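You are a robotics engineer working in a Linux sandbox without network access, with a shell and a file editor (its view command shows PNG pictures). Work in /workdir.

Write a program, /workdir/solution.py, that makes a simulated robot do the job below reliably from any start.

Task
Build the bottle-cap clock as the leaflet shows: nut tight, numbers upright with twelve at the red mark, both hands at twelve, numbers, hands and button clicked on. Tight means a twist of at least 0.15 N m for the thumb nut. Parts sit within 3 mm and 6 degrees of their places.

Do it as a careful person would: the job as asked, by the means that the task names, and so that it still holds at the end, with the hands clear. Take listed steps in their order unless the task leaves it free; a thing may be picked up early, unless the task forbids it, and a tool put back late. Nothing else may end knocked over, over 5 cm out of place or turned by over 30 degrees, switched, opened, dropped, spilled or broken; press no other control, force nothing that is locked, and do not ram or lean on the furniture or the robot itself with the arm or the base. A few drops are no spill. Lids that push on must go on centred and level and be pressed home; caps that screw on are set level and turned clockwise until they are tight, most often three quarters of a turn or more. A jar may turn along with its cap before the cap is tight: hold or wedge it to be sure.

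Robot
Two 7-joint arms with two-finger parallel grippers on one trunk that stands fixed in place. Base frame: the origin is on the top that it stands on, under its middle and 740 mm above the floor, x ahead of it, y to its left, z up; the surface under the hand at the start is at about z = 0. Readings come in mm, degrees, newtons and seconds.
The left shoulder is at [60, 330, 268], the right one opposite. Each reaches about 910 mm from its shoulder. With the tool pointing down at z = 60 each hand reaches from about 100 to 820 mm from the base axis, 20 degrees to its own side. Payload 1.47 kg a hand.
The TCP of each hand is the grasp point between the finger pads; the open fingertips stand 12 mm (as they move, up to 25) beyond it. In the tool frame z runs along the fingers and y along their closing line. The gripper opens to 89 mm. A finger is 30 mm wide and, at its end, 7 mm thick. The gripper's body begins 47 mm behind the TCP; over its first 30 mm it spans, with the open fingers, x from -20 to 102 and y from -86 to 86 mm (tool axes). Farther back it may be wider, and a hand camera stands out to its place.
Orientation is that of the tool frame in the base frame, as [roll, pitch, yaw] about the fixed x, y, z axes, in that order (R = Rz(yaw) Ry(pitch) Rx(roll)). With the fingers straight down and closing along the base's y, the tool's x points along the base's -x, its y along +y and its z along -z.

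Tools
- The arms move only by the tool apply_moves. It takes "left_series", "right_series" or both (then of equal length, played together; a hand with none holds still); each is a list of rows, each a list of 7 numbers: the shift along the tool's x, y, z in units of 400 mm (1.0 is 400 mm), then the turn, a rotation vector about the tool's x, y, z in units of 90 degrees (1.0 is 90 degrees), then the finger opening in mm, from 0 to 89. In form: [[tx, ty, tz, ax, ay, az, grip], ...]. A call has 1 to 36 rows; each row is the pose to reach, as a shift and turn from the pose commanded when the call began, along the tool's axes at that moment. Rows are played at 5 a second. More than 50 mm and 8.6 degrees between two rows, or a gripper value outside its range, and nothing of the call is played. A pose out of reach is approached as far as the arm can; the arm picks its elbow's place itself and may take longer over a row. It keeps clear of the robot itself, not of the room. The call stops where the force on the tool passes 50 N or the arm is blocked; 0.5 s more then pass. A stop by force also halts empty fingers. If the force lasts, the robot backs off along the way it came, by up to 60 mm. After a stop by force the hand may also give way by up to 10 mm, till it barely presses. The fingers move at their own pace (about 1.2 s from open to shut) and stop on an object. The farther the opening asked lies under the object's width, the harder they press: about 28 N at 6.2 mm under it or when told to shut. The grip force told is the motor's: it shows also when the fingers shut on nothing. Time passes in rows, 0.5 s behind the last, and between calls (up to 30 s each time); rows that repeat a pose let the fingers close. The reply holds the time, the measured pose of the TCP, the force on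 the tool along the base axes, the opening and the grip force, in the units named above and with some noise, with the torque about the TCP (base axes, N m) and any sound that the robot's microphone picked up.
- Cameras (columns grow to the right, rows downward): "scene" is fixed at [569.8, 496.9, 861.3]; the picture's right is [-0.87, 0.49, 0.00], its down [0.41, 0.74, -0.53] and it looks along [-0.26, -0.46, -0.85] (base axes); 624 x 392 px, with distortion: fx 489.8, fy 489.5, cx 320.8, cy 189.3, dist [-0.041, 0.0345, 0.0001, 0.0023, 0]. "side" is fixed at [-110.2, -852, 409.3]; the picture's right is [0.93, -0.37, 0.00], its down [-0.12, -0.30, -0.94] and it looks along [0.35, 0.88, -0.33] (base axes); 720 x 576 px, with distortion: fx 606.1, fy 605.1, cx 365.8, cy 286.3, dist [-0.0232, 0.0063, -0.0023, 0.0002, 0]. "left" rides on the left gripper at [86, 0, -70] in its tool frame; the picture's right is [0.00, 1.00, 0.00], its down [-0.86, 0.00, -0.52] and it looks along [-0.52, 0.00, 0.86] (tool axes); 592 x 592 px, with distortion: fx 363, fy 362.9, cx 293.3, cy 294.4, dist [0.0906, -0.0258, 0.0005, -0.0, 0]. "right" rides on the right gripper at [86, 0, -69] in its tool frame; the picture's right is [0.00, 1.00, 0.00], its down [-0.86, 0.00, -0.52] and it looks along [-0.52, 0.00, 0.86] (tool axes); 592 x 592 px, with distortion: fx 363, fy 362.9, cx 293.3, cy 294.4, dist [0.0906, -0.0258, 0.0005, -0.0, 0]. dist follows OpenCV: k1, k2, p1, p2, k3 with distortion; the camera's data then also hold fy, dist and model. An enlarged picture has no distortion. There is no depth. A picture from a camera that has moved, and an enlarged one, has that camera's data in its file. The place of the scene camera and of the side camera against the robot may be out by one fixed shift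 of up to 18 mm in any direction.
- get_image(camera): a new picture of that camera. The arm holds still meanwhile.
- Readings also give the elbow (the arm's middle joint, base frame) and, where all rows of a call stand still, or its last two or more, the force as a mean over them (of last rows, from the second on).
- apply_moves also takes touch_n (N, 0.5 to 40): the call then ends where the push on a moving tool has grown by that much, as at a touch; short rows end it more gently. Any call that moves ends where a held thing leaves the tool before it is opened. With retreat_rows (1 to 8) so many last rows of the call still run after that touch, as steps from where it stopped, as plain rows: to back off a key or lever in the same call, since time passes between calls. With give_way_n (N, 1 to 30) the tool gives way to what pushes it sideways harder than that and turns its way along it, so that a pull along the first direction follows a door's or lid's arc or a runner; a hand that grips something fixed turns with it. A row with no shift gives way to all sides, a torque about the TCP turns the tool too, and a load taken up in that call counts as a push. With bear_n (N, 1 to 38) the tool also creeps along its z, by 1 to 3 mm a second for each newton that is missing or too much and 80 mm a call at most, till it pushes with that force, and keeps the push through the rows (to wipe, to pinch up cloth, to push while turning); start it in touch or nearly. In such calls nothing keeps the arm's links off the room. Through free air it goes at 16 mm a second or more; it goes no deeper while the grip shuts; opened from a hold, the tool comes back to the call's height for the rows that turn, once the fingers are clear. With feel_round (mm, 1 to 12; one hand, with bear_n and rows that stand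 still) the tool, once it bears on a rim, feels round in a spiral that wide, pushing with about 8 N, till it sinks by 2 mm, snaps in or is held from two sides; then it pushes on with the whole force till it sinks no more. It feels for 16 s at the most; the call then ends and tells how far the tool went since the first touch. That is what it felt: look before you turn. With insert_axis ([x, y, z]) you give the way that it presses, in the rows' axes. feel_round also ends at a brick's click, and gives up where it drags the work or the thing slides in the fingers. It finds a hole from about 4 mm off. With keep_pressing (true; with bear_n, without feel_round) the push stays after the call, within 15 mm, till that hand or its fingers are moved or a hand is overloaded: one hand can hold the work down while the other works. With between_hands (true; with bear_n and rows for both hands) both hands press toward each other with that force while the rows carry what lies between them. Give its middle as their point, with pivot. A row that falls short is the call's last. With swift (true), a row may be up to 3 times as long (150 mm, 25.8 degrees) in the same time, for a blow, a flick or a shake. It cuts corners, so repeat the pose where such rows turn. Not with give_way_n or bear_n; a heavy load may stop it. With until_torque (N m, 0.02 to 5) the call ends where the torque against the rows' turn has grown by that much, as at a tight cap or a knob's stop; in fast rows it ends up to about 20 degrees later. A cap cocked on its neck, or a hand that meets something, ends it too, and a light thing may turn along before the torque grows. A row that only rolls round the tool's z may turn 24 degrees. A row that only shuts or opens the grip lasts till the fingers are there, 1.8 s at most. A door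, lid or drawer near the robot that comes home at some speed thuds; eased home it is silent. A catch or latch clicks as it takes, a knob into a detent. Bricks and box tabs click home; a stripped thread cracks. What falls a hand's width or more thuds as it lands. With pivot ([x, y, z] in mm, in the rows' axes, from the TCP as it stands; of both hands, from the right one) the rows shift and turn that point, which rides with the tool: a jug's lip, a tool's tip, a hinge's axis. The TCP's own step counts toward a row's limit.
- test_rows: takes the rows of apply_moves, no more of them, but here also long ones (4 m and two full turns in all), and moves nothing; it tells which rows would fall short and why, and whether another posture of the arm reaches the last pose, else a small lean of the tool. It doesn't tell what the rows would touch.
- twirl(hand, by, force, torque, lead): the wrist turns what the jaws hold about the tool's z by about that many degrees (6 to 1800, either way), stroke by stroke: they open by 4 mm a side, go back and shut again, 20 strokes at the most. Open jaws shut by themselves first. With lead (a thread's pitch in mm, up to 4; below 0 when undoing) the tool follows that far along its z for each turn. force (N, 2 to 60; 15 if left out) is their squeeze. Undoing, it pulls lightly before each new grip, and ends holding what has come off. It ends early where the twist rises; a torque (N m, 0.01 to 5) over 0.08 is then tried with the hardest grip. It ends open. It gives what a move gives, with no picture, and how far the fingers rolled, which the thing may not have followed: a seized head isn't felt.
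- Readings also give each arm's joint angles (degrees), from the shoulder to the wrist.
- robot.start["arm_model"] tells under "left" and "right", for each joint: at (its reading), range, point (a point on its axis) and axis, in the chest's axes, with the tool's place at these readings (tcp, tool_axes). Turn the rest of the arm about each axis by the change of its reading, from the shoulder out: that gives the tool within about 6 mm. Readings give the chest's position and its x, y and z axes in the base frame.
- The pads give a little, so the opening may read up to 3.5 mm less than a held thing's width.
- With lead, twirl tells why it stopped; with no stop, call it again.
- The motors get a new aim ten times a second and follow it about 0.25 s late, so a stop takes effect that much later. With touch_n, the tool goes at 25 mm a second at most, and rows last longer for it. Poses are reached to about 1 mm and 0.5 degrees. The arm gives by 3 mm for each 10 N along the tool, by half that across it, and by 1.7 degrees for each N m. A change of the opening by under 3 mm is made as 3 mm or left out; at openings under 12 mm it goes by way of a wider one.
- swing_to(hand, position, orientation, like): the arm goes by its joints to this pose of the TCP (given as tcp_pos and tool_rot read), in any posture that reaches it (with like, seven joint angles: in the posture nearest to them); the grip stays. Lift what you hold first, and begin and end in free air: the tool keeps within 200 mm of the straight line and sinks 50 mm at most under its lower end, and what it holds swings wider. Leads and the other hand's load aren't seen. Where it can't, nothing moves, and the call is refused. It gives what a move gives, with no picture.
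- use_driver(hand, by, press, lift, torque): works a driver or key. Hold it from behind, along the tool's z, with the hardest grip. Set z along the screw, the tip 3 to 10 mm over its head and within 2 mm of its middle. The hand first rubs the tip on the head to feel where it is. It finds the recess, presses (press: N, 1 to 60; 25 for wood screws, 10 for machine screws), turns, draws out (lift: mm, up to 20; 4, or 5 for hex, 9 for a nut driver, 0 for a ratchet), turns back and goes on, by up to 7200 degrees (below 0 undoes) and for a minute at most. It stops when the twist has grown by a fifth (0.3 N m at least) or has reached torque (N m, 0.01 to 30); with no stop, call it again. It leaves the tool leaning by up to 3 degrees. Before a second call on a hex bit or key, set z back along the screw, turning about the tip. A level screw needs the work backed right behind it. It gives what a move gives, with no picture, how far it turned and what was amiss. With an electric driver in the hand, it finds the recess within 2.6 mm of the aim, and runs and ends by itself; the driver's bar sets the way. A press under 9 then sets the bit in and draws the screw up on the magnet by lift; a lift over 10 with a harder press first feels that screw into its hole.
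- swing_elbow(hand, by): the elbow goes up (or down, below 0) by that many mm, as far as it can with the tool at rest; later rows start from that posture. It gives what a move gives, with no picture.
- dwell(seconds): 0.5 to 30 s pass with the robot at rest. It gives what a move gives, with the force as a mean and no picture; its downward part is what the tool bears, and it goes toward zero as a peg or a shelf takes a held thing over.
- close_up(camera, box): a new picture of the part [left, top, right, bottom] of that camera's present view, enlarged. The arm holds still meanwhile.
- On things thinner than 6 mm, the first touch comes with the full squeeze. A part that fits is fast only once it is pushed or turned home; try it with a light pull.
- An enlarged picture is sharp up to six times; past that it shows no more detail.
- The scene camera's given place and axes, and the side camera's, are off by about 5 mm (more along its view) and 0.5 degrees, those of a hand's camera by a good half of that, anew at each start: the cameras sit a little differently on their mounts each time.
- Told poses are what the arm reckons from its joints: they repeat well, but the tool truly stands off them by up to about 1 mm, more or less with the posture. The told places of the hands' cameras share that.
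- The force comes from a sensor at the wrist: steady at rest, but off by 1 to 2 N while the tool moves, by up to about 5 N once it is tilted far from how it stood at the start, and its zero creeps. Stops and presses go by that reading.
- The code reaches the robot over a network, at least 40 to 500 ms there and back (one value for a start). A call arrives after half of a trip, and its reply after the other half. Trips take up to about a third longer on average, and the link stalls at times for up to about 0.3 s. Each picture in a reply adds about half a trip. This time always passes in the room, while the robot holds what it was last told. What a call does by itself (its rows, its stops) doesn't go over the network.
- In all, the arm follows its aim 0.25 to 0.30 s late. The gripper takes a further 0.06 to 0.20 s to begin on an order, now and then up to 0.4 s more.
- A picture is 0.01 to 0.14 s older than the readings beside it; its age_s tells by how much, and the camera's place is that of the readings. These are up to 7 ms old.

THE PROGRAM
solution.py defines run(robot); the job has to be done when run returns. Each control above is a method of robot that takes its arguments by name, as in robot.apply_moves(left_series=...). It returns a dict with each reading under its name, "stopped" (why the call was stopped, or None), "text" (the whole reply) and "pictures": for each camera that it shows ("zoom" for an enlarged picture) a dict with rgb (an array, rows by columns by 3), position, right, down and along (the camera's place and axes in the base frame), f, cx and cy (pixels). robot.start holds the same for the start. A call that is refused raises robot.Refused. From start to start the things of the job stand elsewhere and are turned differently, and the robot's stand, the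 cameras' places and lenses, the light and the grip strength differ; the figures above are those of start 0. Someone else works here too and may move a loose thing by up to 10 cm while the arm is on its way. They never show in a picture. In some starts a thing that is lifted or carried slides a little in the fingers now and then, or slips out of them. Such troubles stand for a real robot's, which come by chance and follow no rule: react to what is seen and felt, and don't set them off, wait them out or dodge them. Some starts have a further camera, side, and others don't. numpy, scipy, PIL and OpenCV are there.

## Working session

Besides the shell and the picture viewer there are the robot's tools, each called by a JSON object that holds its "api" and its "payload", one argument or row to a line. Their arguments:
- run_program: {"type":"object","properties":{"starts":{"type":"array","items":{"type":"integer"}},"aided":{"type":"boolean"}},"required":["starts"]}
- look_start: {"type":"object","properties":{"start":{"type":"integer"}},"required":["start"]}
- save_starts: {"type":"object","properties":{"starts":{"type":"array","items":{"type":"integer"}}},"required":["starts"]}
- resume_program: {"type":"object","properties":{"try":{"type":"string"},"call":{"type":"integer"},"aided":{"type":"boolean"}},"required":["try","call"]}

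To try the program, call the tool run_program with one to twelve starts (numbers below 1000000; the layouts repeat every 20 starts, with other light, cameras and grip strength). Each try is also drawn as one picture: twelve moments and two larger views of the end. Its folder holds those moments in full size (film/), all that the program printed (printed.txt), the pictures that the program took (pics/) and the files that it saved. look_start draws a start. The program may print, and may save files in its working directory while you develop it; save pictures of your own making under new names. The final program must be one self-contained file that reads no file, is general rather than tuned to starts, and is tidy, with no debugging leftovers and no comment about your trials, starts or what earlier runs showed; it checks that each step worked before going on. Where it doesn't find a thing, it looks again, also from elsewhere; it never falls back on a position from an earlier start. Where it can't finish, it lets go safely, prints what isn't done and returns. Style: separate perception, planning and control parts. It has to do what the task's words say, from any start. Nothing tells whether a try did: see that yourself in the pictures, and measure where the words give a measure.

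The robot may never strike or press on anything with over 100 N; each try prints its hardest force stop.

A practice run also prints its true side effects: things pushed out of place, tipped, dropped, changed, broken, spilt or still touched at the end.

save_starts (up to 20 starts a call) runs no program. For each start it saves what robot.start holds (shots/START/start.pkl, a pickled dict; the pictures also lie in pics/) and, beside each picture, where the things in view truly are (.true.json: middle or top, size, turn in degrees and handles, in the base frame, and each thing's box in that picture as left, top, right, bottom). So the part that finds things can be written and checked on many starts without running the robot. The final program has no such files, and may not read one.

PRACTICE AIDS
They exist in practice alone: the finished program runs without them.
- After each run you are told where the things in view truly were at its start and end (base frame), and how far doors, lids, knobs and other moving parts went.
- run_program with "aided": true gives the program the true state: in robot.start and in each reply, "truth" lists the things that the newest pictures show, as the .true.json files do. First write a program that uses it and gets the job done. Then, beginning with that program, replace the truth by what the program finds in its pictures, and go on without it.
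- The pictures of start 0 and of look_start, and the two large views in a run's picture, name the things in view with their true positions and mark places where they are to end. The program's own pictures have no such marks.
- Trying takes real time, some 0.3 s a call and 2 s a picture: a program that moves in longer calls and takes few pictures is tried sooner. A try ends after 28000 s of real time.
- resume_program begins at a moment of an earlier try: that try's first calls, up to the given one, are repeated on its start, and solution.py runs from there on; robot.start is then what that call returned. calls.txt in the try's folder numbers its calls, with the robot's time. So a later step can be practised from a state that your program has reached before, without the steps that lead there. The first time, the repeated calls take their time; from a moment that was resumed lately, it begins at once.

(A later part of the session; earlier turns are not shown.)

```bash
cd /workdir && cat src/p2_vision.py src/p3_finding.py
```

```text
# ---------------------------------------------------------------------------
# Perception: pictures, colours and the fitting of shapes to edges
# ---------------------------------------------------------------------------

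TABLE_TINT = np.array([-0.23, -0.19])
HOUSING_SLOPE = 0.72  # Below this slope of its rays a camera may see its own gripper.

# For each paint: log(red / green), log(blue / green) and brightness, each as
# the four corners of a trapezoid of membership.
ANY = (-1e4, -1e3, 1e3, 1e4)
PAINTS = {
    "table": ((-0.6, -0.45, -0.16, -0.08), (-0.7, -0.5, -0.05, 0.05), ANY),
    "wood": ((0.04, 0.10, 0.45, 0.6), (-0.85, -0.7, -0.18, -0.1), ANY),
    "orange": ((0.19, 0.27, 0.5, 0.65), (-0.85, -0.7, -0.3, -0.2), ANY),
    "pale": ((-0.14, -0.08, 0.06, 0.12), (-0.3, -0.22, 0.15, 0.25), (70, 100, 300, 301)),
    "black": ((-0.19, -0.12, 0.14, 0.24), (-0.3, -0.14, 0.2, 0.3), (-2, -1, 80, 110)),
    "steel": ((-0.16, -0.1, 0.05, 0.1), (-0.16, -0.08, 0.3, 0.4), (35, 55, 300, 301)),
    "red": ((0.45, 0.7, 9, 10), (-0.6, -0.4, 0.3, 0.4), ANY),
    "blue": ((-10, -9, -0.15, -0.02), (0.1, 0.3, 9, 10), ANY),
    "yellow": ((-0.35, -0.2, 0.5, 0.7), (-10, -9, -0.8, -0.6), ANY),
    "teal": ((-10, -9, -0.6, -0.42), (-0.5, -0.4, 0.05, 0.15), ANY),
}


def log_tint(rgb):
    logs = np.log(rgb + 4)
    return logs[..., [0, 2]] - logs[..., 1:2]


@dataclass
class Lens:
    """What has been learnt about one hand's camera."""
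    offset: np.ndarray = field(default_factory=lambda: np.eye(4))
    cast: np.ndarray = field(default_factory=lambda: np.zeros(2))

    def learn_cast(self, view):
        tint = log_tint(view.smooth)[(view.paint("table") > 0.5) & view.clear]
        if len(tint) > 5000:
            self.cast = np.median(tint, axis=0) - TABLE_TINT


class View:
    """An undistorted picture of a hand's camera, and the fingers that stand in it."""

    def __init__(self, picture, lens, tool, fingers):
        self.rgb = picture["rgb"].astype(np.float32)
        self.smooth = cv2.GaussianBlur(self.rgb, (0, 0), 1.0)
        self.focal, self.centre = picture["f"], np.array([picture["cx"], picture["cy"]])
        self.told = told_pose(picture)
        self.lens, self.tool, self.fingers = lens, tool, fingers
        self.size = np.array(self.rgb.shape[1::-1])
        self.clear = ~self.cover(fingers, tool, grow=6)
        self.clear[max(0, round(self.centre[1] + HOUSING_SLOPE * self.focal)):] = False
        self._paints = {}

    @property
    def pose(self):
        return self.told @ self.lens.offset

    def pixels_of(self, in_camera):
        return in_camera[..., :2] / np.maximum(in_camera[..., 2:], 1.0) * self.focal + self.centre

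    def project(self, points):
        return self.pixels_of(carry(inverse(self.pose), points))

    def rays(self, pixels):
        flat = (np.asarray(pixels, float) - self.centre) / self.focal
        return unit(np.concatenate([flat, np.ones_like(flat[..., :1])], axis=-1)) @ self.pose[:3, :3].T

    def at_height(self, pixels, z):
        eye, rays = place_of(self.pose), self.rays(pixels)
        return eye + rays * (z - eye[2]) / rays[..., 2:]

    def scale(self, point):
        """Pixels for each mm at this point."""
        return self.focal / max(carry(inverse(self.pose), point)[2], 1.0)

    def contains(self, pixels, border=0):
        return np.all((pixels >= border) & (pixels <= self.size - 1 - border), axis=-1)

    def cover(self, solids, pose=np.eye(4), grow=0):
        """The pixels that these solids take up."""
        mask = np.zeros(self.size[::-1], np.uint8)
        for solid in solids:
            pixels = np.clip(self.project(carry(pose, solid.corners)), -3e4, 3e4)
            outline = cv2.convexHull(np.round(pixels).astype(np.int32))
            cv2.fillConvexPoly(mask, outline, 1)
            if grow:
                cv2.polylines(mask, [outline], True, 1, 2 * int(grow))
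        return mask > 0

    def paint(self, name):
        """How well each pixel matches a paint, from 0 to 1."""
        if name not in self._paints:
            tint = log_tint(self.smooth) - self.lens.cast
            channels = tint[..., 0], tint[..., 1], self.smooth[..., 1]
            fits = [np.interp(channel, corners, (0, 1, 1, 0))
                    for channel, corners in zip(channels, PAINTS[name])]
            self._paints[name] = np.prod(fits, axis=0).astype(np.float32)
        return self._paints[name]


def told_pose(picture):
    axes = np.c_[picture["right"], picture["down"], picture["along"]]
    return frame(picture["position"], Rotation.from_matrix(axes).as_matrix())


def sample(image, pixels, outside=0.0):
    """Bilinear values of an image at a two-dimensional array of pixels."""
    pixels = np.clip(pixels, -1e4, 1e4).astype(np.float32)
    return cv2.remap(image, pixels[..., 0], pixels[..., 1], cv2.INTER_LINEAR,
                     borderMode=cv2.BORDER_CONSTANT, borderValue=outside)


@dataclass
class Edges:
    """Edge points of a shape in one view, and where the picture has them."""
    view: View
    points: np.ndarray
    normals: np.ndarray
    targets: np.ndarray
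    weights: np.ndarray
    scale: float

    def misses(self, to_camera):
        """How far each point lies off its edge, in mm."""
        pixels = self.view.pixels_of(carry(to_camera, self.points))
        return np.sum((pixels - self.targets) * self.normals, axis=1) / self.scale


def edges_in_sight(view, shape, pose, others, outline_only):
    """The shape's edge points that the view can show, with their pixels and outward normals."""
    eye = place_of(view.pose)
    index, outline = shape.visible(carry(inverse(pose), eye))
    if outline_only:
        index = index[outline]
    for solids, where in ((view.fingers, view.tool), (others, np.eye(4))):
        for solid in solids:
            points = carry(inverse(where) @ pose, shape.points[index])
            index = index[~solid.hides(points, carry(inverse(where), eye), skin=0.0)]
    index = index[view.contains(view.project(carry(pose, shape.points[index])), border=4)]
    points = shape.points[index]
    pixels = view.project(carry(pose, points))
    along = unit(view.project(carry(pose, points + 0.1 * shape.directions[index])) - pixels)
    normals = along[:, ::-1] * (1, -1)
    outside = points + 0.1 * (shape.normal_a[index] + shape.normal_b[index])
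    outward = np.sum((view.project(carry(pose, outside)) - pixels) * normals, axis=1)
    return index, pixels, normals * np.where(outward < 0, -1, 1)[:, None]


def match_edges(view, shape, pose, reach, paint=None, others=()):
    """Looks for each edge point within reach (mm) of where the pose puts it.

    With a paint only the outline counts, and only where that paint ends.
    """
    index, pixels, normals = edges_in_sight(view, shape, pose, others, paint is not None)
    scale = view.scale(place_of(pose))
    if len(index) == 0:
        return Edges(view, np.zeros((0, 3)), normals, pixels, np.zeros(0), scale)
    span = max(reach * scale, 2.5)
    steps = np.arange(-math.ceil(span) - 3, math.ceil(span) + 4)
    across = pixels[:, None] + steps[None, :, None] * normals[:, None]
    along = (normals[:, ::-1] * (1, -1))[:, None]
    colours = np.mean([sample(view.smooth, across + k * along) for k in (-1.5, 0, 1.5)], axis=0)
    sharpness = np.linalg.norm(np.gradient(colours, axis=1), axis=2)
    if paint is None:
        logs = np.log(colours + 20)
        cues = np.dstack([0.5 * logs[..., 1], logs[..., 0] - logs[..., 1], logs[..., 2] - logs[..., 1]])
        strength = np.linalg.norm(np.gradient(cues, axis=1), axis=2) / 0.03
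        dip = np.maximum(np.gradient(np.gradient(colours[..., 1], axis=1), axis=1), 0)
        stroke = shape.stroke[index]
        strength[stroke], sharpness[stroke] = dip[stroke] / 3, dip[stroke]
    else:
        member = np.mean([sample(view.paint(paint), across + k * along) for k in (-1.5, 0, 1.5)], axis=0)
        strength = np.maximum(-ndimage.gaussian_filter1d(member, 1.5, axis=1, order=1), 0) / 0.08
    strength *= view.contains(across, border=2)
    peaks = (strength >= np.roll(strength, 1, axis=1)) & (strength >= np.roll(strength, -1, axis=1))
    merit = np.sqrt(strength) * peaks * np.exp(-(steps / span) ** 2) * (np.abs(steps) <= span)
    best = np.clip(merit.argmax(axis=1), 3, len(steps) - 4)
    rows = np.arange(len(index))
    weights = np.clip(strength[rows, best] - 0.2, 0, 1) * (merit.max(axis=1) > 0)
    near = best[:, None] + np.arange(-2, 3)
    best = near[rows, sharpness[rows[:, None], near].argmax(axis=1)]
    before, peak, after = (sharpness[rows, best + k] for k in (-1, 0, 1))
    fraction = np.clip(0.5 * (after - before) / np.maximum(2 * peak - before - after, 1e-6), -0.5, 0.5)
    targets = pixels + (steps[best] + fraction)[:, None] * normals
    return Edges(view, shape.points[index], normals, targets, weights, scale)


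def adjust(matches, to_camera, values, spread, tolerance):
    """Robust least squares of the edge misses; spread is each value's prior, 0 to hold it."""
    free = np.flatnonzero(spread)
    values = values.copy()
    trust = np.concatenate([m.weights * 25 / max(m.weights.sum(), 25) for m in matches]) / 0.1 ** 2

    def misses(trial):
        return np.concatenate([m.misses(to_camera(trial, m.view)) for m in matches])

    for _ in range(4):
        now = misses(values)
        slopes = np.array([(misses(values + 1e-3 * np.eye(len(values))[k]) - now) / 1e-3 for k in free])
        weighted = slopes * trust / (1 + (now / tolerance) ** 2) ** 2
        prior = 1 / spread[free] ** 2
        values[free] -= np.linalg.solve(weighted @ slopes.T + np.diag(prior),
                                        weighted @ now + prior * values[free])
    return values


def agreement(views, shape, pose, paint=None, others=()):
    """The share of the shape's edges that the views show in their place."""
    found = total = 0
    for view in views:
        edges = match_edges(view, shape, pose, 0.6, paint, others)
        close = np.abs(edges.misses(inverse(view.pose) @ pose)) < max(0.3, 1.5 / edges.scale)
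        found += np.sum(close & (edges.weights > 0.1))
        total += len(close)
    return found / max(total, 12)


def fit(views, shape, guess, spread, reaches, paint=None, others=(), start=None):
    """The pose near the guess at which the shape's edges meet those of the views."""
    spread = np.array(spread, float)
    values = np.zeros(6) if start is None else six_of(inverse(guess) @ start)
    for reach in reaches:
        matches = [match_edges(view, shape, guess @ motion(values), reach, paint, others) for view in views]
        values = adjust(matches, lambda trial, view: inverse(view.pose) @ guess @ motion(trial),
                        values, spread, max(0.5 * reach, 1.0 / matches[0].scale))
    return guess @ motion(values)


def calibrate(views, shape, guess, own_poses, others):
    """Fits the views' lens and the pose of a shape that each view shows at its own pose; returns the pose."""
    lens = views[0].lens
    spread = np.array([8, 8, 0, 0.2, 0.2, 3, 4, 4, 4, 0.5, 0.5, 0.5])
    values = np.r_[np.zeros(6), six_of(lens.offset)]

    def to_camera(trial, view):
        return inverse(view.told @ motion(trial[6:])) @ guess @ motion(trial[:6])

    matches = [match_edges(view, shape, pose, 0.6, None, others) for view, pose in zip(views, own_poses)]
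    for tolerance in (10, 3, 1, 0.5):
        values = adjust(matches, to_camera, values, spread, tolerance)
    lens.offset = motion(values[6:])
    return guess @ motion(values[:6])


# ---------------------------------------------------------------------------
# Perception: finding the things of the kit and reading the caps
# ---------------------------------------------------------------------------

TABLE_X, TABLE_Y = (-40.0, 740.0), (-880.0, 760.0)
MAP_STEP, LABEL_STEP = 4.0, 0.3


def map_grid(x_range=TABLE_X, y_range=TABLE_Y, step=MAP_STEP):
    """Points on the plane z = 0, as an array of x by y by 3."""
    x, y = np.meshgrid(np.arange(*x_range, step), np.arange(*y_range, step), indexing="ij")
    return np.dstack([x, y, np.zeros_like(x)])


def paint_map(views, paint, grid):
    """For each point of the grid: 1 where the views show the paint, -1 where not, 0 where they show nothing."""
    total = seen = 0
    for view in views:
        pixels = view.project(grid)
        clear = sample(view.clear.astype(np.float32), pixels)
        total, seen = total + clear * (2 * sample(view.paint(paint), pixels) - 1), seen + clear
    return total / np.maximum(seen, 1)


def match_pattern(views, thing, grid, yaws, allowed=True):
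    """How well at best the thing's pattern shows on the grid, from -1 to 1, and at which level pose."""
    maps = [paint_map(views, patch.paint, grid + patch.z * UP) for patch in thing.pattern]
    half = math.ceil((0.71 * thing.size + 20) / MAP_STEP)
    best = -1.0, None
    for yaw in yaws:
        score = 0
        for patch, image in zip(thing.pattern, maps):
            kernel = np.zeros((2 * half + 1, 2 * half + 1), np.float32)
            cells = np.round(patch.points @ turn(z=yaw)[:2, :2].T / MAP_STEP).astype(int) + half
            np.add.at(kernel, tuple(cells.T), patch.weight / len(cells))
            score = score + cv2.filter2D(image, -1, kernel, borderType=cv2.BORDER_CONSTANT)
        score = np.where(allowed, score, -9) / sum(abs(patch.weight) for patch in thing.pattern)
        cell = np.unravel_index(score.argmax(), score.shape)
        if score[cell] > best[0]:
            best = float(score[cell]), frame(grid[cell]) @ turn(z=yaw)
    return best


def find_large(views, thing, height=0.0, taken=()):
    """The level pose of a large thing anywhere on the table, but not on the taken solids; or None."""
    grid = map_grid()
    allowed = np.ones(grid.shape[:2], bool)
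    for solid in taken:
        allowed &= solid.distance(grid + solid.corners[:, 2].mean() * UP) > 30
    period = 90 if thing in (CRADLE, DIAL) else 180
    score, pose = match_pattern(views, thing, grid + height * UP, np.arange(-period / 2, period / 2, 5), allowed)
    if score < 0.4:
        return None
    return fit(views, thing.shape, pose, (6, 6, 0, 0, 0, 3), (8, 5, 3, 2))


def find_near(view, thing, guess, held=False):
    """The pose of a large thing within a few cm and degrees of the guess, as one view has it; held keeps it level."""
    (x, y, z), span = place_of(guess), 0.71 * thing.size + 50
    grid = map_grid((x - span, x + span), (y - span, y + span)) + z * UP
    near = np.linalg.norm(grid - (x, y, z), axis=2) < 35
    pose = match_pattern([view], thing, grid, yaw_of(guess) + np.arange(-6, 7, 3), near)[1]
    spread = (6, 6, 0, 0, 0, 3) if held else (6, 6, 8, 1, 1, 3)
    return fit([view], thing.shape, pose, spread, (7, 5, 3.5, 2.5, 1.5, 1, 0.6))


def facing_right_way(views, thing, pose):
    """Of the four quarter turns of a square thing, the one at which the views show its front."""
    def likeness(turned):
        return sum(patch.weight * paint_map(views, patch.paint, carry(turned, [
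            np.c_[patch.points, np.full(len(patch.points), patch.z)]])).mean() for patch in thing.front)

    return max((pose @ spin for spin in turns(90)), key=likeness)


def find_papers(views, taken):
    """Wedges, side by side, that hold the leaflet and the card, which lean back behind the work."""
    grid = map_grid((470, TABLE_X[1]))
    pale = paint_map(views, "pale", grid) > 0.3
    for view in views:
        pale &= sample(view.cover(taken, grow=12).astype(np.float32), view.project(grid)) == 0
    pale = ndimage.binary_opening(ndimage.binary_closing(pale, iterations=3), np.ones((8, 8)))
    wedges = []
    for first in range(0, grid.shape[1], 10):
        points = grid[:, first:first + 10][pale[:, first:first + 10]]
        if len(points):
            foot = points[:, 0].min() - MAP_STEP
            wedges.append(Solid([(foot + x, y, z) for x, z in ((0, 0), (200, 0), (160, 300))
                                 for y in (points[:, 1].min() - MAP_STEP, points[:, 1].max() + MAP_STEP)]))
    return wedges


@dataclass
class Blob:
    """A patch of a part's paint in one view."""
    view: View
    outline: np.ndarray
    middle: np.ndarray


def blobs_of(view, part, known, height):
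    """Patches of about the part's paint and size that none of the known solids accounts for."""
    mask = (view.paint(part.paint) > 0.5) & view.clear & ~view.cover(known, grow=3)
    gap = max(1, round(0.5 * view.scale(view.at_height(view.size / 2, height))))
    mask = cv2.morphologyEx(mask.astype(np.uint8), cv2.MORPH_CLOSE, np.ones((2 * gap + 1, 2 * gap + 1)))
    whole = sum(solid.hull.area for solid in part.shape.solids[:part.painted]) / 4
    blobs = []
    for outline in cv2.findContours(mask, cv2.RETR_EXTERNAL, cv2.CHAIN_APPROX_NONE)[0]:
        moments = cv2.moments(outline)
        if moments["m00"] > 4:
            middle = np.array([moments["m10"], moments["m01"]]) / moments["m00"]
            point = view.at_height(middle, height)
            share = (moments["m00"] + len(outline) / 2) / view.scale(point) ** 2 / whole
            if 0.25 < share < 2.6 and TABLE_X[0] < point[0] < TABLE_X[1] and view.rays(middle)[2] < -0.4:
                blobs.append((abs(math.log(share / 1.2)), Blob(view, outline[:, 0], middle)))
    return [blob for _, blob in sorted(blobs, key=lambda entry: entry[0])]


def triangulate(views, pixels):
    """The point nearest to the rays through one pixel of each view."""
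    across = [np.eye(3) - np.outer(ray, ray) for ray in map(View.rays, views, pixels)]
    return np.linalg.lstsq(sum(across), sum(a @ place_of(view.pose) for a, view in zip(across, views)), rcond=None)[0]


@functools.lru_cache(maxsize=None)
def orientations(spin_step):
    """Rotations about 15 degrees apart in the direction of z, and spin_step apart about it."""
    leans = [turn(z=azimuth) @ turn(y=tilt) for tilt in range(0, 181, 15)
             for azimuth in np.linspace(0, 360, max(1, round(24 * math.sin(math.radians(tilt)))), endpoint=False)]
    return np.array([lean @ spin for lean in leans for spin in turns(spin_step)])


def silhouette_overlaps(blob, part, poses):
    """How well the part's silhouette at each pose covers the blob once their middles meet, and the shifts for that."""
    side = 64
    zoom = side / (1.7 * part.size * blob.view.scale(poses[0][:3, 3]))

    def drawn(outlines, middle):
        image = np.zeros((side, side), np.uint8)
        for outline in outlines:
            cv2.fillPoly(image, [np.round(((outline - middle) * zoom + side / 2) * 16).astype(np.int32)], 1, shift=4)
        return image

    seen = drawn([blob.outline], blob.middle)
    corners = [blob.view.project(solid.corners @ poses[:, :3, :3].transpose(0, 2, 1) + poses[:, None, :3, 3])
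               for solid in part.shape.solids[:part.painted]]
    overlaps, shifts = [], []
    for pixels in zip(*corners):
        hulls = [cv2.convexHull(points.astype(np.float32))[:, 0] for points in pixels]
        moments = np.sum([[cv2.moments(hull)[key] for key in ("m10", "m01", "m00")] for hull in hulls], axis=0)
        middle = moments[:2] / moments[2]
        model = drawn(hulls, middle)
        overlaps.append(cv2.countNonZero(model & seen) / cv2.countNonZero(model | seen))
        shifts.append(blob.middle - middle)
    return np.array(overlaps), np.array(shifts)


def pose_from_blobs(blobs, part, others):
    """The part's pose, however it lies, from its blobs in two or more views; None if they don't show it."""
    views = [blob.view for blob in blobs]
    centre = triangulate(views, [blob.middle for blob in blobs])
    core = np.mean([solid.corners.mean(axis=0) for solid in part.shape.solids[:part.painted]], axis=0)
    round_part = part.period < 360 or part.number
    poses = frame(centre) @ orientations(360 if round_part else 15) @ frame(-core)
    overlaps, shifts = zip(*(silhouette_overlaps(blob, part, poses) for blob in blobs))
    guesses = []
    for index in np.argsort(-np.mean(overlaps, axis=0))[:60]:
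        if len(guesses) < 3 and all(gap_between(poses[index], guess)[1] > 25 for guess in guesses):
            moved = triangulate(views, [view.project(centre) + shifted[index] for view, shifted in zip(views, shifts)])
            guesses.append(frame(moved - centre) @ poses[index])
    flip = frame(part.shape.solids[0].corners.mean(axis=0))
    spins = turns(90) if part is MOVEMENT else [np.eye(4), turn(z=15)] if part is NUT else [np.eye(4)]
    body = Shape(part.shape.solids[:part.painted])
    best = 1.2, None
    for guess, side in itertools.product(guesses, (np.eye(4), flip @ turn(x=180) @ inverse(flip))):
        rough = fit(views, body, guess @ side, (3, 3, 3, 12, 12, 12), (4, 3, 2, 1.5, 1), part.paint, others)
        for spin in spins:
            pose, shown = refine(views, part, rough @ spin, (1, 1, 1, 4, 4, 6), 1, others)
            merit = shown + np.mean([silhouette_overlaps(blob, part, pose[None])[0] for blob in blobs])
            if merit > best[0]:
                best = merit, pose
    return best[1]


def refine(views, part, guess, spread, reach, others=()):
    """The part's pose within reach of the guess, and the share of its edges that show there."""
    reaches = [step for step in (3, 2, 1.4, 1, 0.7, 0.5, 0.4) if step <= reach]
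    facing = [view for view in views if unit(place_of(view.pose) - place_of(guess)) @ guess[:3, 2] > 0.4]
    if part.label and facing:
        score, start = match_label(facing[0], part, guess, reach + 3)
        guess = frame(place_of(guess), start[:3, :3])
        pose = fit(facing, part.label, guess, spread, (0.7, 0.5, 0.4, 0.3), None, others, start)
        return pose, agreement(facing, part.label, pose, None, others) if score > 0.65 else 0.0
    if part.label:
        pose = fit(views, part.shape, guess, spread, [*reaches[:-2], 1], part.paint, others)
        return pose, 0.5 + 0.3 * agreement(views, part.shape, pose, part.paint, others)
    pose = fit(views, part.shape, guess, spread, reaches, None, others)
    return pose, agreement(views, part.shape, pose, None, others)


@functools.lru_cache(maxsize=None)
def label_kernels(number):
    """The disc of a label, and for each 5 degrees of turn its print with mean 0 and length 1."""
    half = round(10.2 / LABEL_STEP)
    disc = (np.hypot(*np.mgrid[-half:half + 1, -half:half + 1]) <= half).astype(np.float32)
    kernels = []
    for spin in turns(5):
        ink = np.zeros(disc.shape, np.uint8)
        outlines = [np.round((carry(spin, outline)[:, 1::-1] / LABEL_STEP + half) * 16).astype(np.int32)
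                    for outline in number_outlines(number)]
        ink = cv2.GaussianBlur(cv2.fillPoly(ink, outlines, 255, shift=4).astype(np.float32), (0, 0), 0.8)
        kernel = (ink[disc > 0].mean() - ink) * disc
        kernels.append((spin, kernel / length(kernel)))
    return disc, kernels


def match_label(view, cap, guess, reach):
    """How well at best the cap's number shows within reach of the guess, from 0 to 1, and at which pose."""
    disc, kernels = label_kernels(cap.number)
    span = (len(disc) // 2 + round(reach / LABEL_STEP)) * LABEL_STEP
    grid = map_grid(*[(-span, span + LABEL_STEP / 2)] * 2, LABEL_STEP)
    image = sample(view.smooth.max(axis=2), view.project(carry(guess, grid + CAP_TOP * UP))) - 128
    sums, squares = (cv2.matchTemplate(values, disc, cv2.TM_CCORR) for values in (image, image * image))
    contrast = np.sqrt(np.maximum(squares - sums ** 2 / disc.sum(), 25 * disc.sum()))
    best = 0.0, guess
    for spin, kernel in kernels:
        score = cv2.matchTemplate(image, kernel, cv2.TM_CCORR) / contrast
        row, column = np.unravel_index(score.argmax(), score.shape)
        if score[row, column] > best[0]:
            best = float(score[row, column]), guess @ frame(grid[row + len(disc) // 2, column + len(disc) // 2]) @ spin
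    return best


def read_tray(view, tray, caps):
    """The poses of those of the caps that the view shows on the tray's posts."""
    matches = [[match_label(view, cap, tray @ frame(place), 5) for place in TRAY_PLACES] for cap in caps]
    pairs = zip(*linear_sum_assignment([[score for score, _ in row] for row in matches], maximize=True))
    return {caps[row]: matches[row][column][1] for row, column in pairs if matches[row][column][0] > 0.75}


def bare_table(views, grid):
    """For each point of the grid, how far the nearest spot is that the views don't show as bare table."""
    bare = ndimage.binary_closing(paint_map(views, "table", grid) > 0)
    return ndimage.distance_transform_edt(bare) * MAP_STEP
```

```bash
cd /workdir && cat src/p4_planning.py src/p5_control.py
```

```text
# ---------------------------------------------------------------------------
# Planning: what an arm reaches, what is in the way, and how to take a part
# ---------------------------------------------------------------------------

GRASP_ROOM, RELEASE_ROOM = 8.0, 4.0
HOVER = 35.0


class Chain:
    """The joints of one arm, as the robot describes them."""

    def __init__(self, start, side):
        model = start["arm_model"][side]
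        chest = frame(start["chest position"], np.array(start["chest axes"]).T)
        self.rest, self.limits = np.array(model["at"]), np.array(model["range"])
        self.points = carry(chest, model["point"])
        self.axes = unit(np.array(model["axis"]) @ chest[:3, :3].T)
        self.tool = chest @ frame(model["tcp"], Rotation.from_matrix(np.array(model["tool_axes"]).T).as_matrix())
        self.foot = self.points[0] * (1, 1, 0)
        self.roll_sense = -np.sign(self.axes[6] @ self.tool[:3, 2])

    def forward(self, angles):
        """The tool's pose, and a point on each joint's axis with that axis."""
        swings = Rotation.from_rotvec(self.axes * (angles - self.rest)[:, None], degrees=True).as_matrix()
        pose, points, axes = np.eye(4), [], []
        for point, axis, swing in zip(self.points, self.axes, swings):
            points.append(carry(pose, point))
            axes.append(pose[:3, :3] @ axis)
            pose = pose @ frame(point - swing @ point, swing)
        return pose @ self.tool, np.array(points), np.array(axes)

    def solve(self, tool):
        """Joint angles for a tool pose, with the elbow up and room to spare; None out of reach."""
        azimuth, *_, roll = self.polar(tool)
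        angles = np.array([azimuth * self.axes[0, 2], 0, 0, 110, 0, 70, self.roll_sense * roll])
        spare = np.array([5, 5, 5, 4, 5, 5, 10])
        for _ in range(30):
            pose, points, axes = self.forward(angles)
            miss = np.r_[(place_of(tool) - place_of(pose)) / 300, np.radians(six_of(tool @ inverse(pose))[3:])]
            if length(miss) < 1e-3:
                return angles
            slopes = np.vstack([np.cross(axes, place_of(pose) - points).T / 300, axes.T])
            slopes[:, 2] = 0
            step = slopes.T @ np.linalg.solve(slopes @ slopes.T + 1e-4 * np.eye(6), miss)
            angles = angles + np.degrees(step) * min(1, 0.5 / np.abs(step).max())
            angles = np.clip(angles, self.limits[:, 0] + spare, self.limits[:, 1] - spare)
        return None

    def polar(self, tool, angles=None):
        """A tool pose as azimuth, radius and height about the foot, two angles of lean and the roll."""
        x, y, z = place_of(tool) - self.foot
        azimuth = bearing((x, y))
        local = turn(z=-azimuth) @ tool @ turn(x=180)
        lean = unit(np.cross(UP, local[:3, 2])) * tilt_of(local)
        roll = yaw_of(turn(*-lean) @ local)
        if angles is not None:
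            roll = self.roll_sense * angles[6] + wrap(roll - self.roll_sense * angles[6])
        return np.array([azimuth, math.hypot(x, y), z, lean[0], lean[1], roll])

    def from_polar(self, values):
        azimuth, radius, z, lean_x, lean_y, roll = values
        return (frame(self.foot) @ turn(z=azimuth) @ shift(radius, 0, z) @ turn(lean_x, lean_y)
                @ turn(z=roll) @ turn(x=180))


class Bench:
    """Where the things on the table are known to be, and which parts are fitted."""

    def __init__(self, chains):
        self.poses, self.fitted = {}, []
        self.robot = [turned_body([(60, 0), (60, 330)], 12, centre)
                      for centre in [(10, 0)] + [chain.foot[:2] for chain in chains]]
        self.papers, self.stands, self.bare_spots = [], [], []

    def solids(self, thing):
        return [solid.moved(self.poses[thing]) for solid in thing.shape.solids]

    def obstacles(self, without=None):
        return (self.robot + self.papers + self.stands
                + [solid for thing in self.poses if thing is not without for solid in self.solids(thing)])

    def near(self, point, without, within=150):
        """The solids that may hide something at the point."""
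        return [solid for solid in self.obstacles(without) if solid.distance(point) < within and solid.high[2] > point[2]]

    def lookalikes(self, part):
        """Solids in which the part's paint may show without being the part."""
        solids = [solid for thing in self.poses if isinstance(thing, Part) and thing not in (part, DIAL)
                  for solid in self.solids(thing)]
        if DIAL in self.poses and part.paint == "red":
            solids.append(prism(RED_MARK[:, :2], (DIAL_FACE - 1, DIAL_FACE)).moved(self.poses[DIAL]))
        return self.robot + self.papers + solids

    def move_board(self, pose):
        """Takes a new pose for the board; what is fitted moves along."""
        change = pose @ inverse(self.poses[DIAL])
        for part in {DIAL, *self.fitted}:
            self.poses[part] = change @ self.poses[part]

    def seat(self, part):
        """The pose in which the part is to end."""
        base = self.poses[CRADLE if part in (MOVEMENT, DIAL) else DIAL]
        if part is MOVEMENT:
            x, y = 0, 0
        elif part.number:
            x, y, _ = peg_place(part.number)
        else:
            x, y, _ = carry(inverse(base) @ self.poses[MOVEMENT], (0, 0, 45))
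        return base @ shift(x, y, SEATS[part].height)

    def free_spots(self, part, point, count=3):
        """Places on the bare table, near a point, with room for the part and the fingers."""
        obstacles, spots = self.obstacles(part), []
        for spot in sorted(self.bare_spots, key=lambda spot: length(spot - point)):
            if (len(spots) < count and all(length(spot - other) > 70 for other in spots)
                    and min(solid.distance(spot + 5 * UP) for solid in obstacles) > 40 + part.size / 3):
                spots.append(spot)
        return spots


@dataclass
class Cloud:
    """Points on a moving thing, each with the room that it needs."""
    points: np.ndarray
    radii: np.ndarray

    @staticmethod
    def around(solids, step, radius):
        points = np.vstack([solid.skin(step) for solid in solids])
        return Cloud(points, np.full(len(points), float(radius)))

    def moved(self, pose):
        return Cloud(carry(pose, self.points), self.radii)

    def __add__(self, other):
        return Cloud(np.vstack([self.points, other.points]), np.r_[self.radii, other.radii])

    def clearance(self, obstacles, enough=12.0):
        """The least distance to the table and the obstacles, up to enough."""
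        least = min(enough, (self.points[:, 2] - self.radii).min())
        low = self.points - (self.radii + enough)[:, None]
        high = self.points + (self.radii + enough)[:, None]
        lowest, highest = low.min(axis=0), high.max(axis=0)
        for solid in obstacles:
            if np.all(solid.low < highest) and np.all(solid.high > lowest):
                near = np.flatnonzero(low[:, 2] < solid.high[2])
                near = near[np.all((low[near] < solid.high) & (high[near] > solid.low), axis=1)]
                if len(near):
                    least = min(least, (solid.distance(self.points[near]) - self.radii[near]).min())
        return least


@functools.lru_cache(maxsize=None)
def finger_cloud(opening, room=0):
    """The fingers at an opening, and opened by room from there."""
    clouds = [Cloud.around(finger_solids(width, fingertip(opening)), 2.5, 0) for width in {opening, opening + room}]
    cloud = functools.reduce(Cloud.__add__, clouds)
    behind = fingertip(opening) - cloud.points[:, 2]
    keep = (behind < 12) | (np.arange(len(behind)) % 5 == 0)
    return Cloud(cloud.points[keep], np.interp(behind[keep], (12, 30), (0, 4)))


@functools.lru_cache(maxsize=None)
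def body_cloud(opening):
    return Cloud.around(body_solids(opening), 12, 8)


@functools.lru_cache(maxsize=None)
def part_cloud(part):
    return Cloud.around(part.shape.solids, max(2.0, np.ptp(part.corners) / 25), 0)


def arm_fits(chain, tool, opening, obstacles):
    """Whether the arm can hold the tool there with its body, wrist and forearm clear."""
    if body_cloud(round(opening)).moved(tool).clearance(obstacles) < 0:
        return False
    angles = chain.solve(tool)
    if angles is None:
        return False
    points = chain.forward(angles)[1]
    forearm = Cloud(np.linspace(points[3], points[5], 8), np.full(8, 62.0))
    return forearm.clearance([solid for solid in obstacles if solid.distance(chain.foot + UP) > 0]) >= 0


def tool_fits(chain, tool, opening, obstacles):
    return (finger_cloud(round(opening)).moved(tool).clearance(obstacles) > 8
            and arm_fits(chain, tool, opening, obstacles))


def parking_pose(chain, bench):
    """High up and to the arm's own side of the cradle."""
    side = np.sign(chain.foot[1])
    aside = np.clip(side * bench.poses[CRADLE][1, 3] + 150, 0, 250) if CRADLE in bench.poses else 0
    return chain.from_polar((side * math.degrees(math.asin(aside / 290)), 290, 330, 0, 0, 0))


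def vantages(arm, point, height, rolls, obstacles):
    """Tool poses, one near each roll, from which the camera sees the point from different sides."""
    chain, (ahead, _, behind) = arm.chain, place_of(arm.mount)
    azimuth, chosen = bearing(point - chain.foot), []
    stands = [(roll, abs(slant - 25) / 30, pointing_down(point, azimuth + roll, lean)
               @ shift(x=(height - behind) * math.tan(math.radians(slant)) - ahead, z=-height))
              for roll in range(-150, 151, 15) for lean in (0, -15, 15, -30, 30) for slant in (25, 10, 35)]

    def sight(tool):
        return unit(place_of(tool @ arm.mount) - point)

    def cost(stand, wanted):
        roll, slant_cost, tool = stand
        alike = sum(max(0, 0.5 - length(sight(tool) - sight(other))) for other in chosen)
        return abs(roll - wanted) / 60 + slant_cost + strain(chain, tool) + 8 * alike

    for wanted in rolls:
        for *_, tool in sorted(stands, key=lambda stand: cost(stand, wanted))[:120]:
            if tool_fits(chain, tool, arm.opening, obstacles):
                chosen.append(tool)
                break
    return chosen


def routes(chain, start, angles, goal, cloud, obstacles):
    """Clear ways between two tool poses, lowest first: up, round the arm's foot and down."""
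    first, last = chain.polar(start, angles), chain.polar(goal, chain.solve(goal))
    change = np.abs(last - first)
    count = max(1, math.ceil(max(change[0] * max(first[1], last[1]) / 1400, change[1] / 25, *(change[3:] / 10))))
    wanted = min(10, *(cloud.moved(pose).clearance(obstacles) - 1 for pose in (start, goal)))
    for rise, bulge in itertools.product((0, 20, 45, 80, 130, 200), (0, 60, -60)):
        way = np.linspace(first, last, count + 1)
        way[:, 2] = max(first[2], last[2]) + rise
        way[:, 1] += bulge * np.sin(np.linspace(0, math.pi, count + 1))
        poses = [chain.from_polar(values) for values in way]
        if all(cloud.moved(pose).clearance(obstacles) >= wanted for pose in poses):
            yield poses + [goal]


@dataclass
class Plan:
    """How to move a part: the tool's pose on it, and where it is to end."""
    chain: Chain
    grasp: np.ndarray
    target: np.ndarray
    room: float


def grasp_on(part, hold, lean, aside=0.0, depth=0.0):
    """The tool's pose on the part; the middle of its band lies aside on the pads and depth behind their tips."""
    return (hold @ shift(z=np.mean(part.band)) @ turn(x=180) @ turn(y=lean)
            @ shift(x=-aside, z=depth - fingertip(part.width)))


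@functools.lru_cache(maxsize=None)
def seatings(part, lean):
    """Places for the part on the pads as (cost, aside, depth), those that hold it best first."""
    line = np.linspace((0, 0, part.band[0]), (0, 0, part.band[1]), 12)
    options = []
    for aside, depth in itertools.product((0, -5, 5, -9, 9, -11.5, 11.5), np.arange(-1, 8, 0.5)):
        x, _, z = carry(inverse(grasp_on(part, np.eye(4), lean, aside, depth)), line).T
        inside = np.minimum(PAD_HALF_WIDTH - np.abs(x), fingertip(part.width) - z)
        held = np.clip(inside / 2.5, 0, 1).mean()
        if held > 0.35:
            options.append((2 * (1 - held) + 0.03 * abs(aside) + 0.02 * depth, aside, depth))
    return sorted(options)


def fixed_targets(part, seat):
    """The poses in which a part is rightly seated."""
    poses = [seat @ spin for spin in turns(part.period)]
    return lambda chain, grasp: [(0, pose) for pose in poses]


def resting_targets(part, spots):
    """Poses in which a part can be let go over one of the spots; the more upright, the cheaper."""
    corners, middle = part.corners, part.middle

    def targets(chain, grasp):
        options = []
        for lean in range(-60, 61, 5):
            tilt = tilt_of(pointing_down((0, 0, 0), 0, lean) @ inverse(grasp))
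            options.append((tilt / 8 + 6 * (tilt > part.topple), lean))
        options.sort(key=lambda option: option[0] + lean_strain(abs(option[1])))
        found = []
        for cost, lean in options[:2] + [option for option in options[2:] if option[1] in (-30, -15, 40)]:
            for rank, spot in enumerate(spots):
                for roll in (0, 90, -90):
                    pose = pointing_down((0, 0, 0), bearing(spot - chain.foot) + roll, lean) @ inverse(grasp)
                    x, y, _ = spot - carry(pose, middle)
                    pose = shift(x, y, -carry(pose, corners)[:, 2].min()) @ pose
                    found += [(cost + 0.2 * rank + drop / 5, shift(z=drop) @ pose)
                              for drop in ((0, 3) if lean > -30 else (0, 3, 10, 20))]
        return found

    return targets


def plan_moves(chains, part, source, targets, obstacles, most_effort):
    """Yields plans for taking a part from its source to one of the targets, the best first.

    targets(chain, grasp) lists (cost, pose of the part). The first chain is
    preferred. Candidates are only checked in full at the head of the queue.
    """
    queue, order = [], itertools.count()
    for chain, (index, hold), lean in itertools.product(chains, enumerate(part.holds), range(-180, 180, 10)):
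        grasp = grasp_on(part, hold, lean)
        effort = strain(chain, source @ grasp) + hindrance(part, hold) + 0.7 * (chain is not chains[0])
        if effort < most_effort:
            for cost, target in targets(chain, grasp):
                cost += effort + strain(chain, target @ grasp)
                queue.append((cost, next(order), (chain, index, lean, target)))
    heapq.heapify(queue)
    reached = {}

    def reaches(chain, tool):
        key = chain, np.round(tool, 1).tobytes()
        if key not in reached:
            reached[key] = all(arm_fits(chain, shift(z=z) @ tool, part.width + GRASP_ROOM, obstacles)
                               for z in (0, HOVER + 15))
        return reached[key]

    while queue:
        cost, _, entry = heapq.heappop(queue)
        if isinstance(entry, Plan):
            yield entry
            continue
        chain, index, lean, target = entry
        grasp = grasp_on(part, part.holds[index], lean)
        if reaches(chain, source @ grasp) and reaches(chain, target @ grasp):
            best = best_seating(part, part.holds[index], lean, source, target, obstacles)
            if best:
                heapq.heappush(queue, (cost + best[0] - 1.0, next(order), Plan(chain, best[1], target, best[2])))


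def strain(chain, tool):
    """A cost for tool poses that lean, roll far or lie near the ends of the arm's reach."""
    offset = place_of(tool) - chain.foot
    roll = abs(wrap(yaw_of(tool) - bearing(offset)))
    radius = length(offset[:2])
    lean = math.degrees(math.acos(min(1.0, max(-1.0, -tool[2, 2]))))
    return lean_strain(lean) + 0.3 * (roll / 180) ** 2 + max(radius - 620, 250 - radius, 0) / 150


def lean_strain(lean):
    return lean / 15 + (max(lean - 40, 0) / 20) ** 2


def hindrance(part, hold):
    """A cost for holds in which the camera sees little of a hand's blade."""
    return 0.3 * abs(hold[1, 0]) if part in (HOUR_HAND, MINUTE_HAND) else 0


def best_seating(part, hold, lean, source, target, obstacles):
    """The firmest clear grasp with this hold and lean, as (cost, grasp, room to open); or None."""
    middle = carry(hold, (0, 0, np.mean(part.band)))
    own = [solid for solid in part.shape.solids if solid.distance(middle) > 0]
    width, best = round(part.width), None
    tips = np.array([(x, y * width / 2, fingertip(width)) for x in (-16, 16) for y in (-1, 1)])
    for cost, aside, depth in seatings(part, lean):
        if best and cost >= best[0]:
            break
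        grasp = grasp_on(part, hold, lean, aside, depth)
        if min(carry(pose @ grasp, tips)[:, 2].min() for pose in (source, target)) < 0.8:
            continue
        spare = min([solid.distance(carry(grasp, finger_cloud(width, RELEASE_ROOM).points)).min() for solid in own]
                    + [finger_cloud(width, RELEASE_ROOM).moved(target @ grasp).clearance(obstacles, 1.5)])
        for extra, room in ((0, GRASP_ROOM), (0.5, RELEASE_ROOM)):
            if spare < 0.7:
                break
            least = min(spare, finger_cloud(width, room).moved(source @ grasp).clearance(obstacles, 1.5))
            total = cost + extra + 0.8 * (1.5 - least)
            if least >= 0.7 and (best is None or total < best[0]):
                best = total, grasp, room
    return best


# ---------------------------------------------------------------------------
# Control: one arm with its fingers and its camera
# ---------------------------------------------------------------------------

STIFFNESS = 2.8  # N for each mm that the arm is told to go beyond a touch
CLICK_TRAVEL = 1.0
THREAD_PITCH = 1.0


class Arm:
    def __init__(self, robot, side):
        self.robot, self.side = robot, side
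        self.chain = Chain(robot.start, side)
        self.lens = Lens()
        self.load, self.clicked = None, False
        self.note(robot.start)
        self.reckon()
        self.opening = min(self.width, 89.0)
        self.camera = robot.start["pictures"][side]
        self.mount = inverse(self.tool) @ told_pose(self.camera)

    def note(self, reply):
        rotation = Rotation.from_euler("xyz", reply[f"{self.side}_tool_rot"], degrees=True)
        self.tool = frame(reply[f"{self.side}_tcp_pos"], rotation.as_matrix())
        self.angles = np.array(reply[f"{self.side}_joint angles"])
        self.force = np.array(reply[f"{self.side}_contact_force"])
        self.width = reply[f"{self.side}_gripper_width"]
        self.reply = reply
        self.listen(reply)

    def listen(self, reply):
        self.clicked |= bool(re.search(r"heard.*(snap|click)", reply["text"]))

    def reckon(self, aim=None):
        """Keeps track of the commanded pose, from which rows count; the tool strays about it a little."""
        self.readings = 1 if aim is None else min(self.readings + 1, 6)
        self.aim = self.tool if aim is None else aim @ motion(six_of(inverse(aim) @ self.tool) / self.readings)

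    def rows(self, poses):
        """The rows that lead through the poses; their turns run on past half a circle."""
        rows, before = [], np.zeros(3)
        for pose in poses:
            six = six_of(inverse(self.aim) @ pose)
            before = min((six[3:] - extra * unit(six[3:]) for extra in (0, 360)), key=lambda way: length(way - before))
            rows.append([*map(float, six[:3] / 400), *map(float, before / 90), self.opening])
        return {f"{self.side}_series": rows}

    def play(self, poses, pace=40.0, rest=0, **options):
        """Moves through the poses, pace mm a row at most; tells why it was stopped, if it was."""
        steps = subdivide([self.aim, *poses], pace)
        steps += steps[-1:] * rest
        while steps:
            count = 1
            while count < min(len(steps), 36) and gap_between(self.aim, steps[count])[1] < 165:
                count += 1
            start, end = self.aim, steps[count - 1]
            self.note(self.robot.apply_moves(**self.rows(steps[:count]), **options))
            if self.reply["stopped"] and "touch_n" in options:
                way = unit(place_of(end) - place_of(start))
                self.aim = frame(place_of(start) + way * (way @ (place_of(self.tool) - place_of(start))), end[:3, :3])
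            elif self.reply["stopped"] or "bear_n" in options or gap_between(self.tool, end)[0] > 2:
                self.reckon()
            elif gap_between(start, end)[0] > 10:
                self.reckon(end)
            else:
                self.aim = end
            if self.reply["stopped"]:
                return self.reply["stopped"]
            steps = steps[count:]
        return None

    def can_play(self, poses):
        rows = self.rows(poses[::math.ceil(len(poses) / 30)] + poses[-1:])
        return "fall short" not in self.robot.test_rows(**rows)["text"]

    def move(self, pose, pace=40.0):
        stopped = self.play([pose], pace, rest=1)
        if stopped or gap_between(self.tool, pose)[0] > 4:
            raise Trouble(f"the {self.side} arm did not get to its pose: {stopped or 'it fell short'}")

    def feel_to(self, pose, push=3.0, pace=3.0):
        """Moves gently toward a pose until something pushes back; tells how many mm are left."""
        way = unit(place_of(pose) - place_of(self.aim))
        self.play([pose], pace, touch_n=push)
        return float(way @ (place_of(pose) - place_of(self.tool)))

    def press(self, force):
        """From a touch, pushes straight down with about this force and eases off again."""
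        touch = self.aim
        deep = shift(z=-CLICK_TRAVEL - force / STIFFNESS) @ touch
        poses = subdivide([touch, deep], 1.0) + [deep] * 2 + subdivide([deep, shift(z=-CLICK_TRAVEL / 2) @ touch], 2.0)
        self.note(self.robot.apply_moves(**self.rows(poses)))
        if self.reply["stopped"]:
            self.reckon()
            raise Trouble(f"a press was stopped: {self.reply['stopped']}")
        self.aim = poses[-1]

    def screw(self, by, torque):
        """Turns what stands between the jaws, following its thread; tells whether it became tight."""
        self.note(self.robot.twirl(hand=self.side, by=by, force=15, torque=torque, lead=math.copysign(THREAD_PITCH, by)))
        self.opening = self.width
        tight = "rose to the torque" in (self.reply["stopped"] or "")
        self.reckon()
        return tight

    def travel(self, goal, obstacles, pace=40.0):
        opening = round(self.width if self.load else max(self.width, self.opening))
        cloud = finger_cloud(opening) + body_cloud(opening)
        if self.load:
            cloud += part_cloud(self.load.part).moved(self.load.hold)
        for way in itertools.islice(routes(self.chain, self.aim, self.angles, goal, cloud, obstacles), 6):
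            if self.can_play(way):
                stopped = self.play(way, pace, rest=1)
                if stopped:
                    raise Trouble(f"the {self.side} arm was stopped on its way: {stopped}")
                if gap_between(self.tool, goal)[0] < 4:
                    return
                break
        raise Trouble(f"the {self.side} arm found no clear way")

    def swing(self, goal):
        """Goes by the joints, through free air, and ends with the elbow up."""
        angles = self.chain.solve(goal)
        if angles is None:
            raise Trouble(f"a pose is out of the {self.side} arm's reach")
        orientation = Rotation.from_matrix(goal[:3, :3]).as_euler("xyz", degrees=True)
        self.note(self.robot.swing_to(hand=self.side, position=place_of(goal).tolist(),
                                      orientation=orientation.tolist(), like=angles.tolist()))
        self.wait()
        self.reckon()

    def wait(self, seconds=0.5):
        self.note(self.robot.dwell(seconds=seconds))

    def set_fingers(self, opening):
        self.opening = float(np.clip(opening, 0, 89))
        self.play([self.aim], rest=1)

    def look(self, point=None, size=None):
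        """A view of a field size mm wide around a point, or of all that the camera sees."""
        rows, columns = self.camera["rgb"].shape[:2]
        window = [0, 0, columns, rows]
        if point is not None:
            seen = carry(inverse(self.tool @ self.mount @ self.lens.offset), point)
            flat = seen[:2] / max(seen[2], 1.0)
            flat *= 1 + self.camera["dist"][0] * min(flat @ flat, 1.0)
            half = np.clip(self.camera["f"] * size / 2 / max(seen[2], 1.0), columns / 12, min(rows, columns) / 2)
            middle = np.clip(flat * self.camera["f"] + (self.camera["cx"], self.camera["cy"]),
                             half, (columns - half, rows - half))
            window = [*(middle - half), *(middle + half)]
        reply = self.robot.close_up(camera=self.side, box=[float(edge) for edge in window])
        self.listen(reply)
        return View(reply["pictures"]["zoom"], self.lens, self.tool, finger_solids(self.width))


@dataclass
class Load:
    """A part in the fingers, its pose in the tool's frame, and where it came from."""
    part: Part
    hold: np.ndarray
    source: np.ndarray


def subdivide(poses, pace, sweep=8.0):
    """The poses after the first, with steps between them of at most pace mm and sweep degrees."""
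    steps = []
    for before, after in zip(poses, poses[1:]):
        six = six_of(inverse(before) @ after)
        count = max(1, math.ceil(max(length(six[:3]) / pace, length(six[3:]) / sweep)))
        steps += [before @ motion(six * k / count) for k in range(1, count + 1)]
    return steps
```

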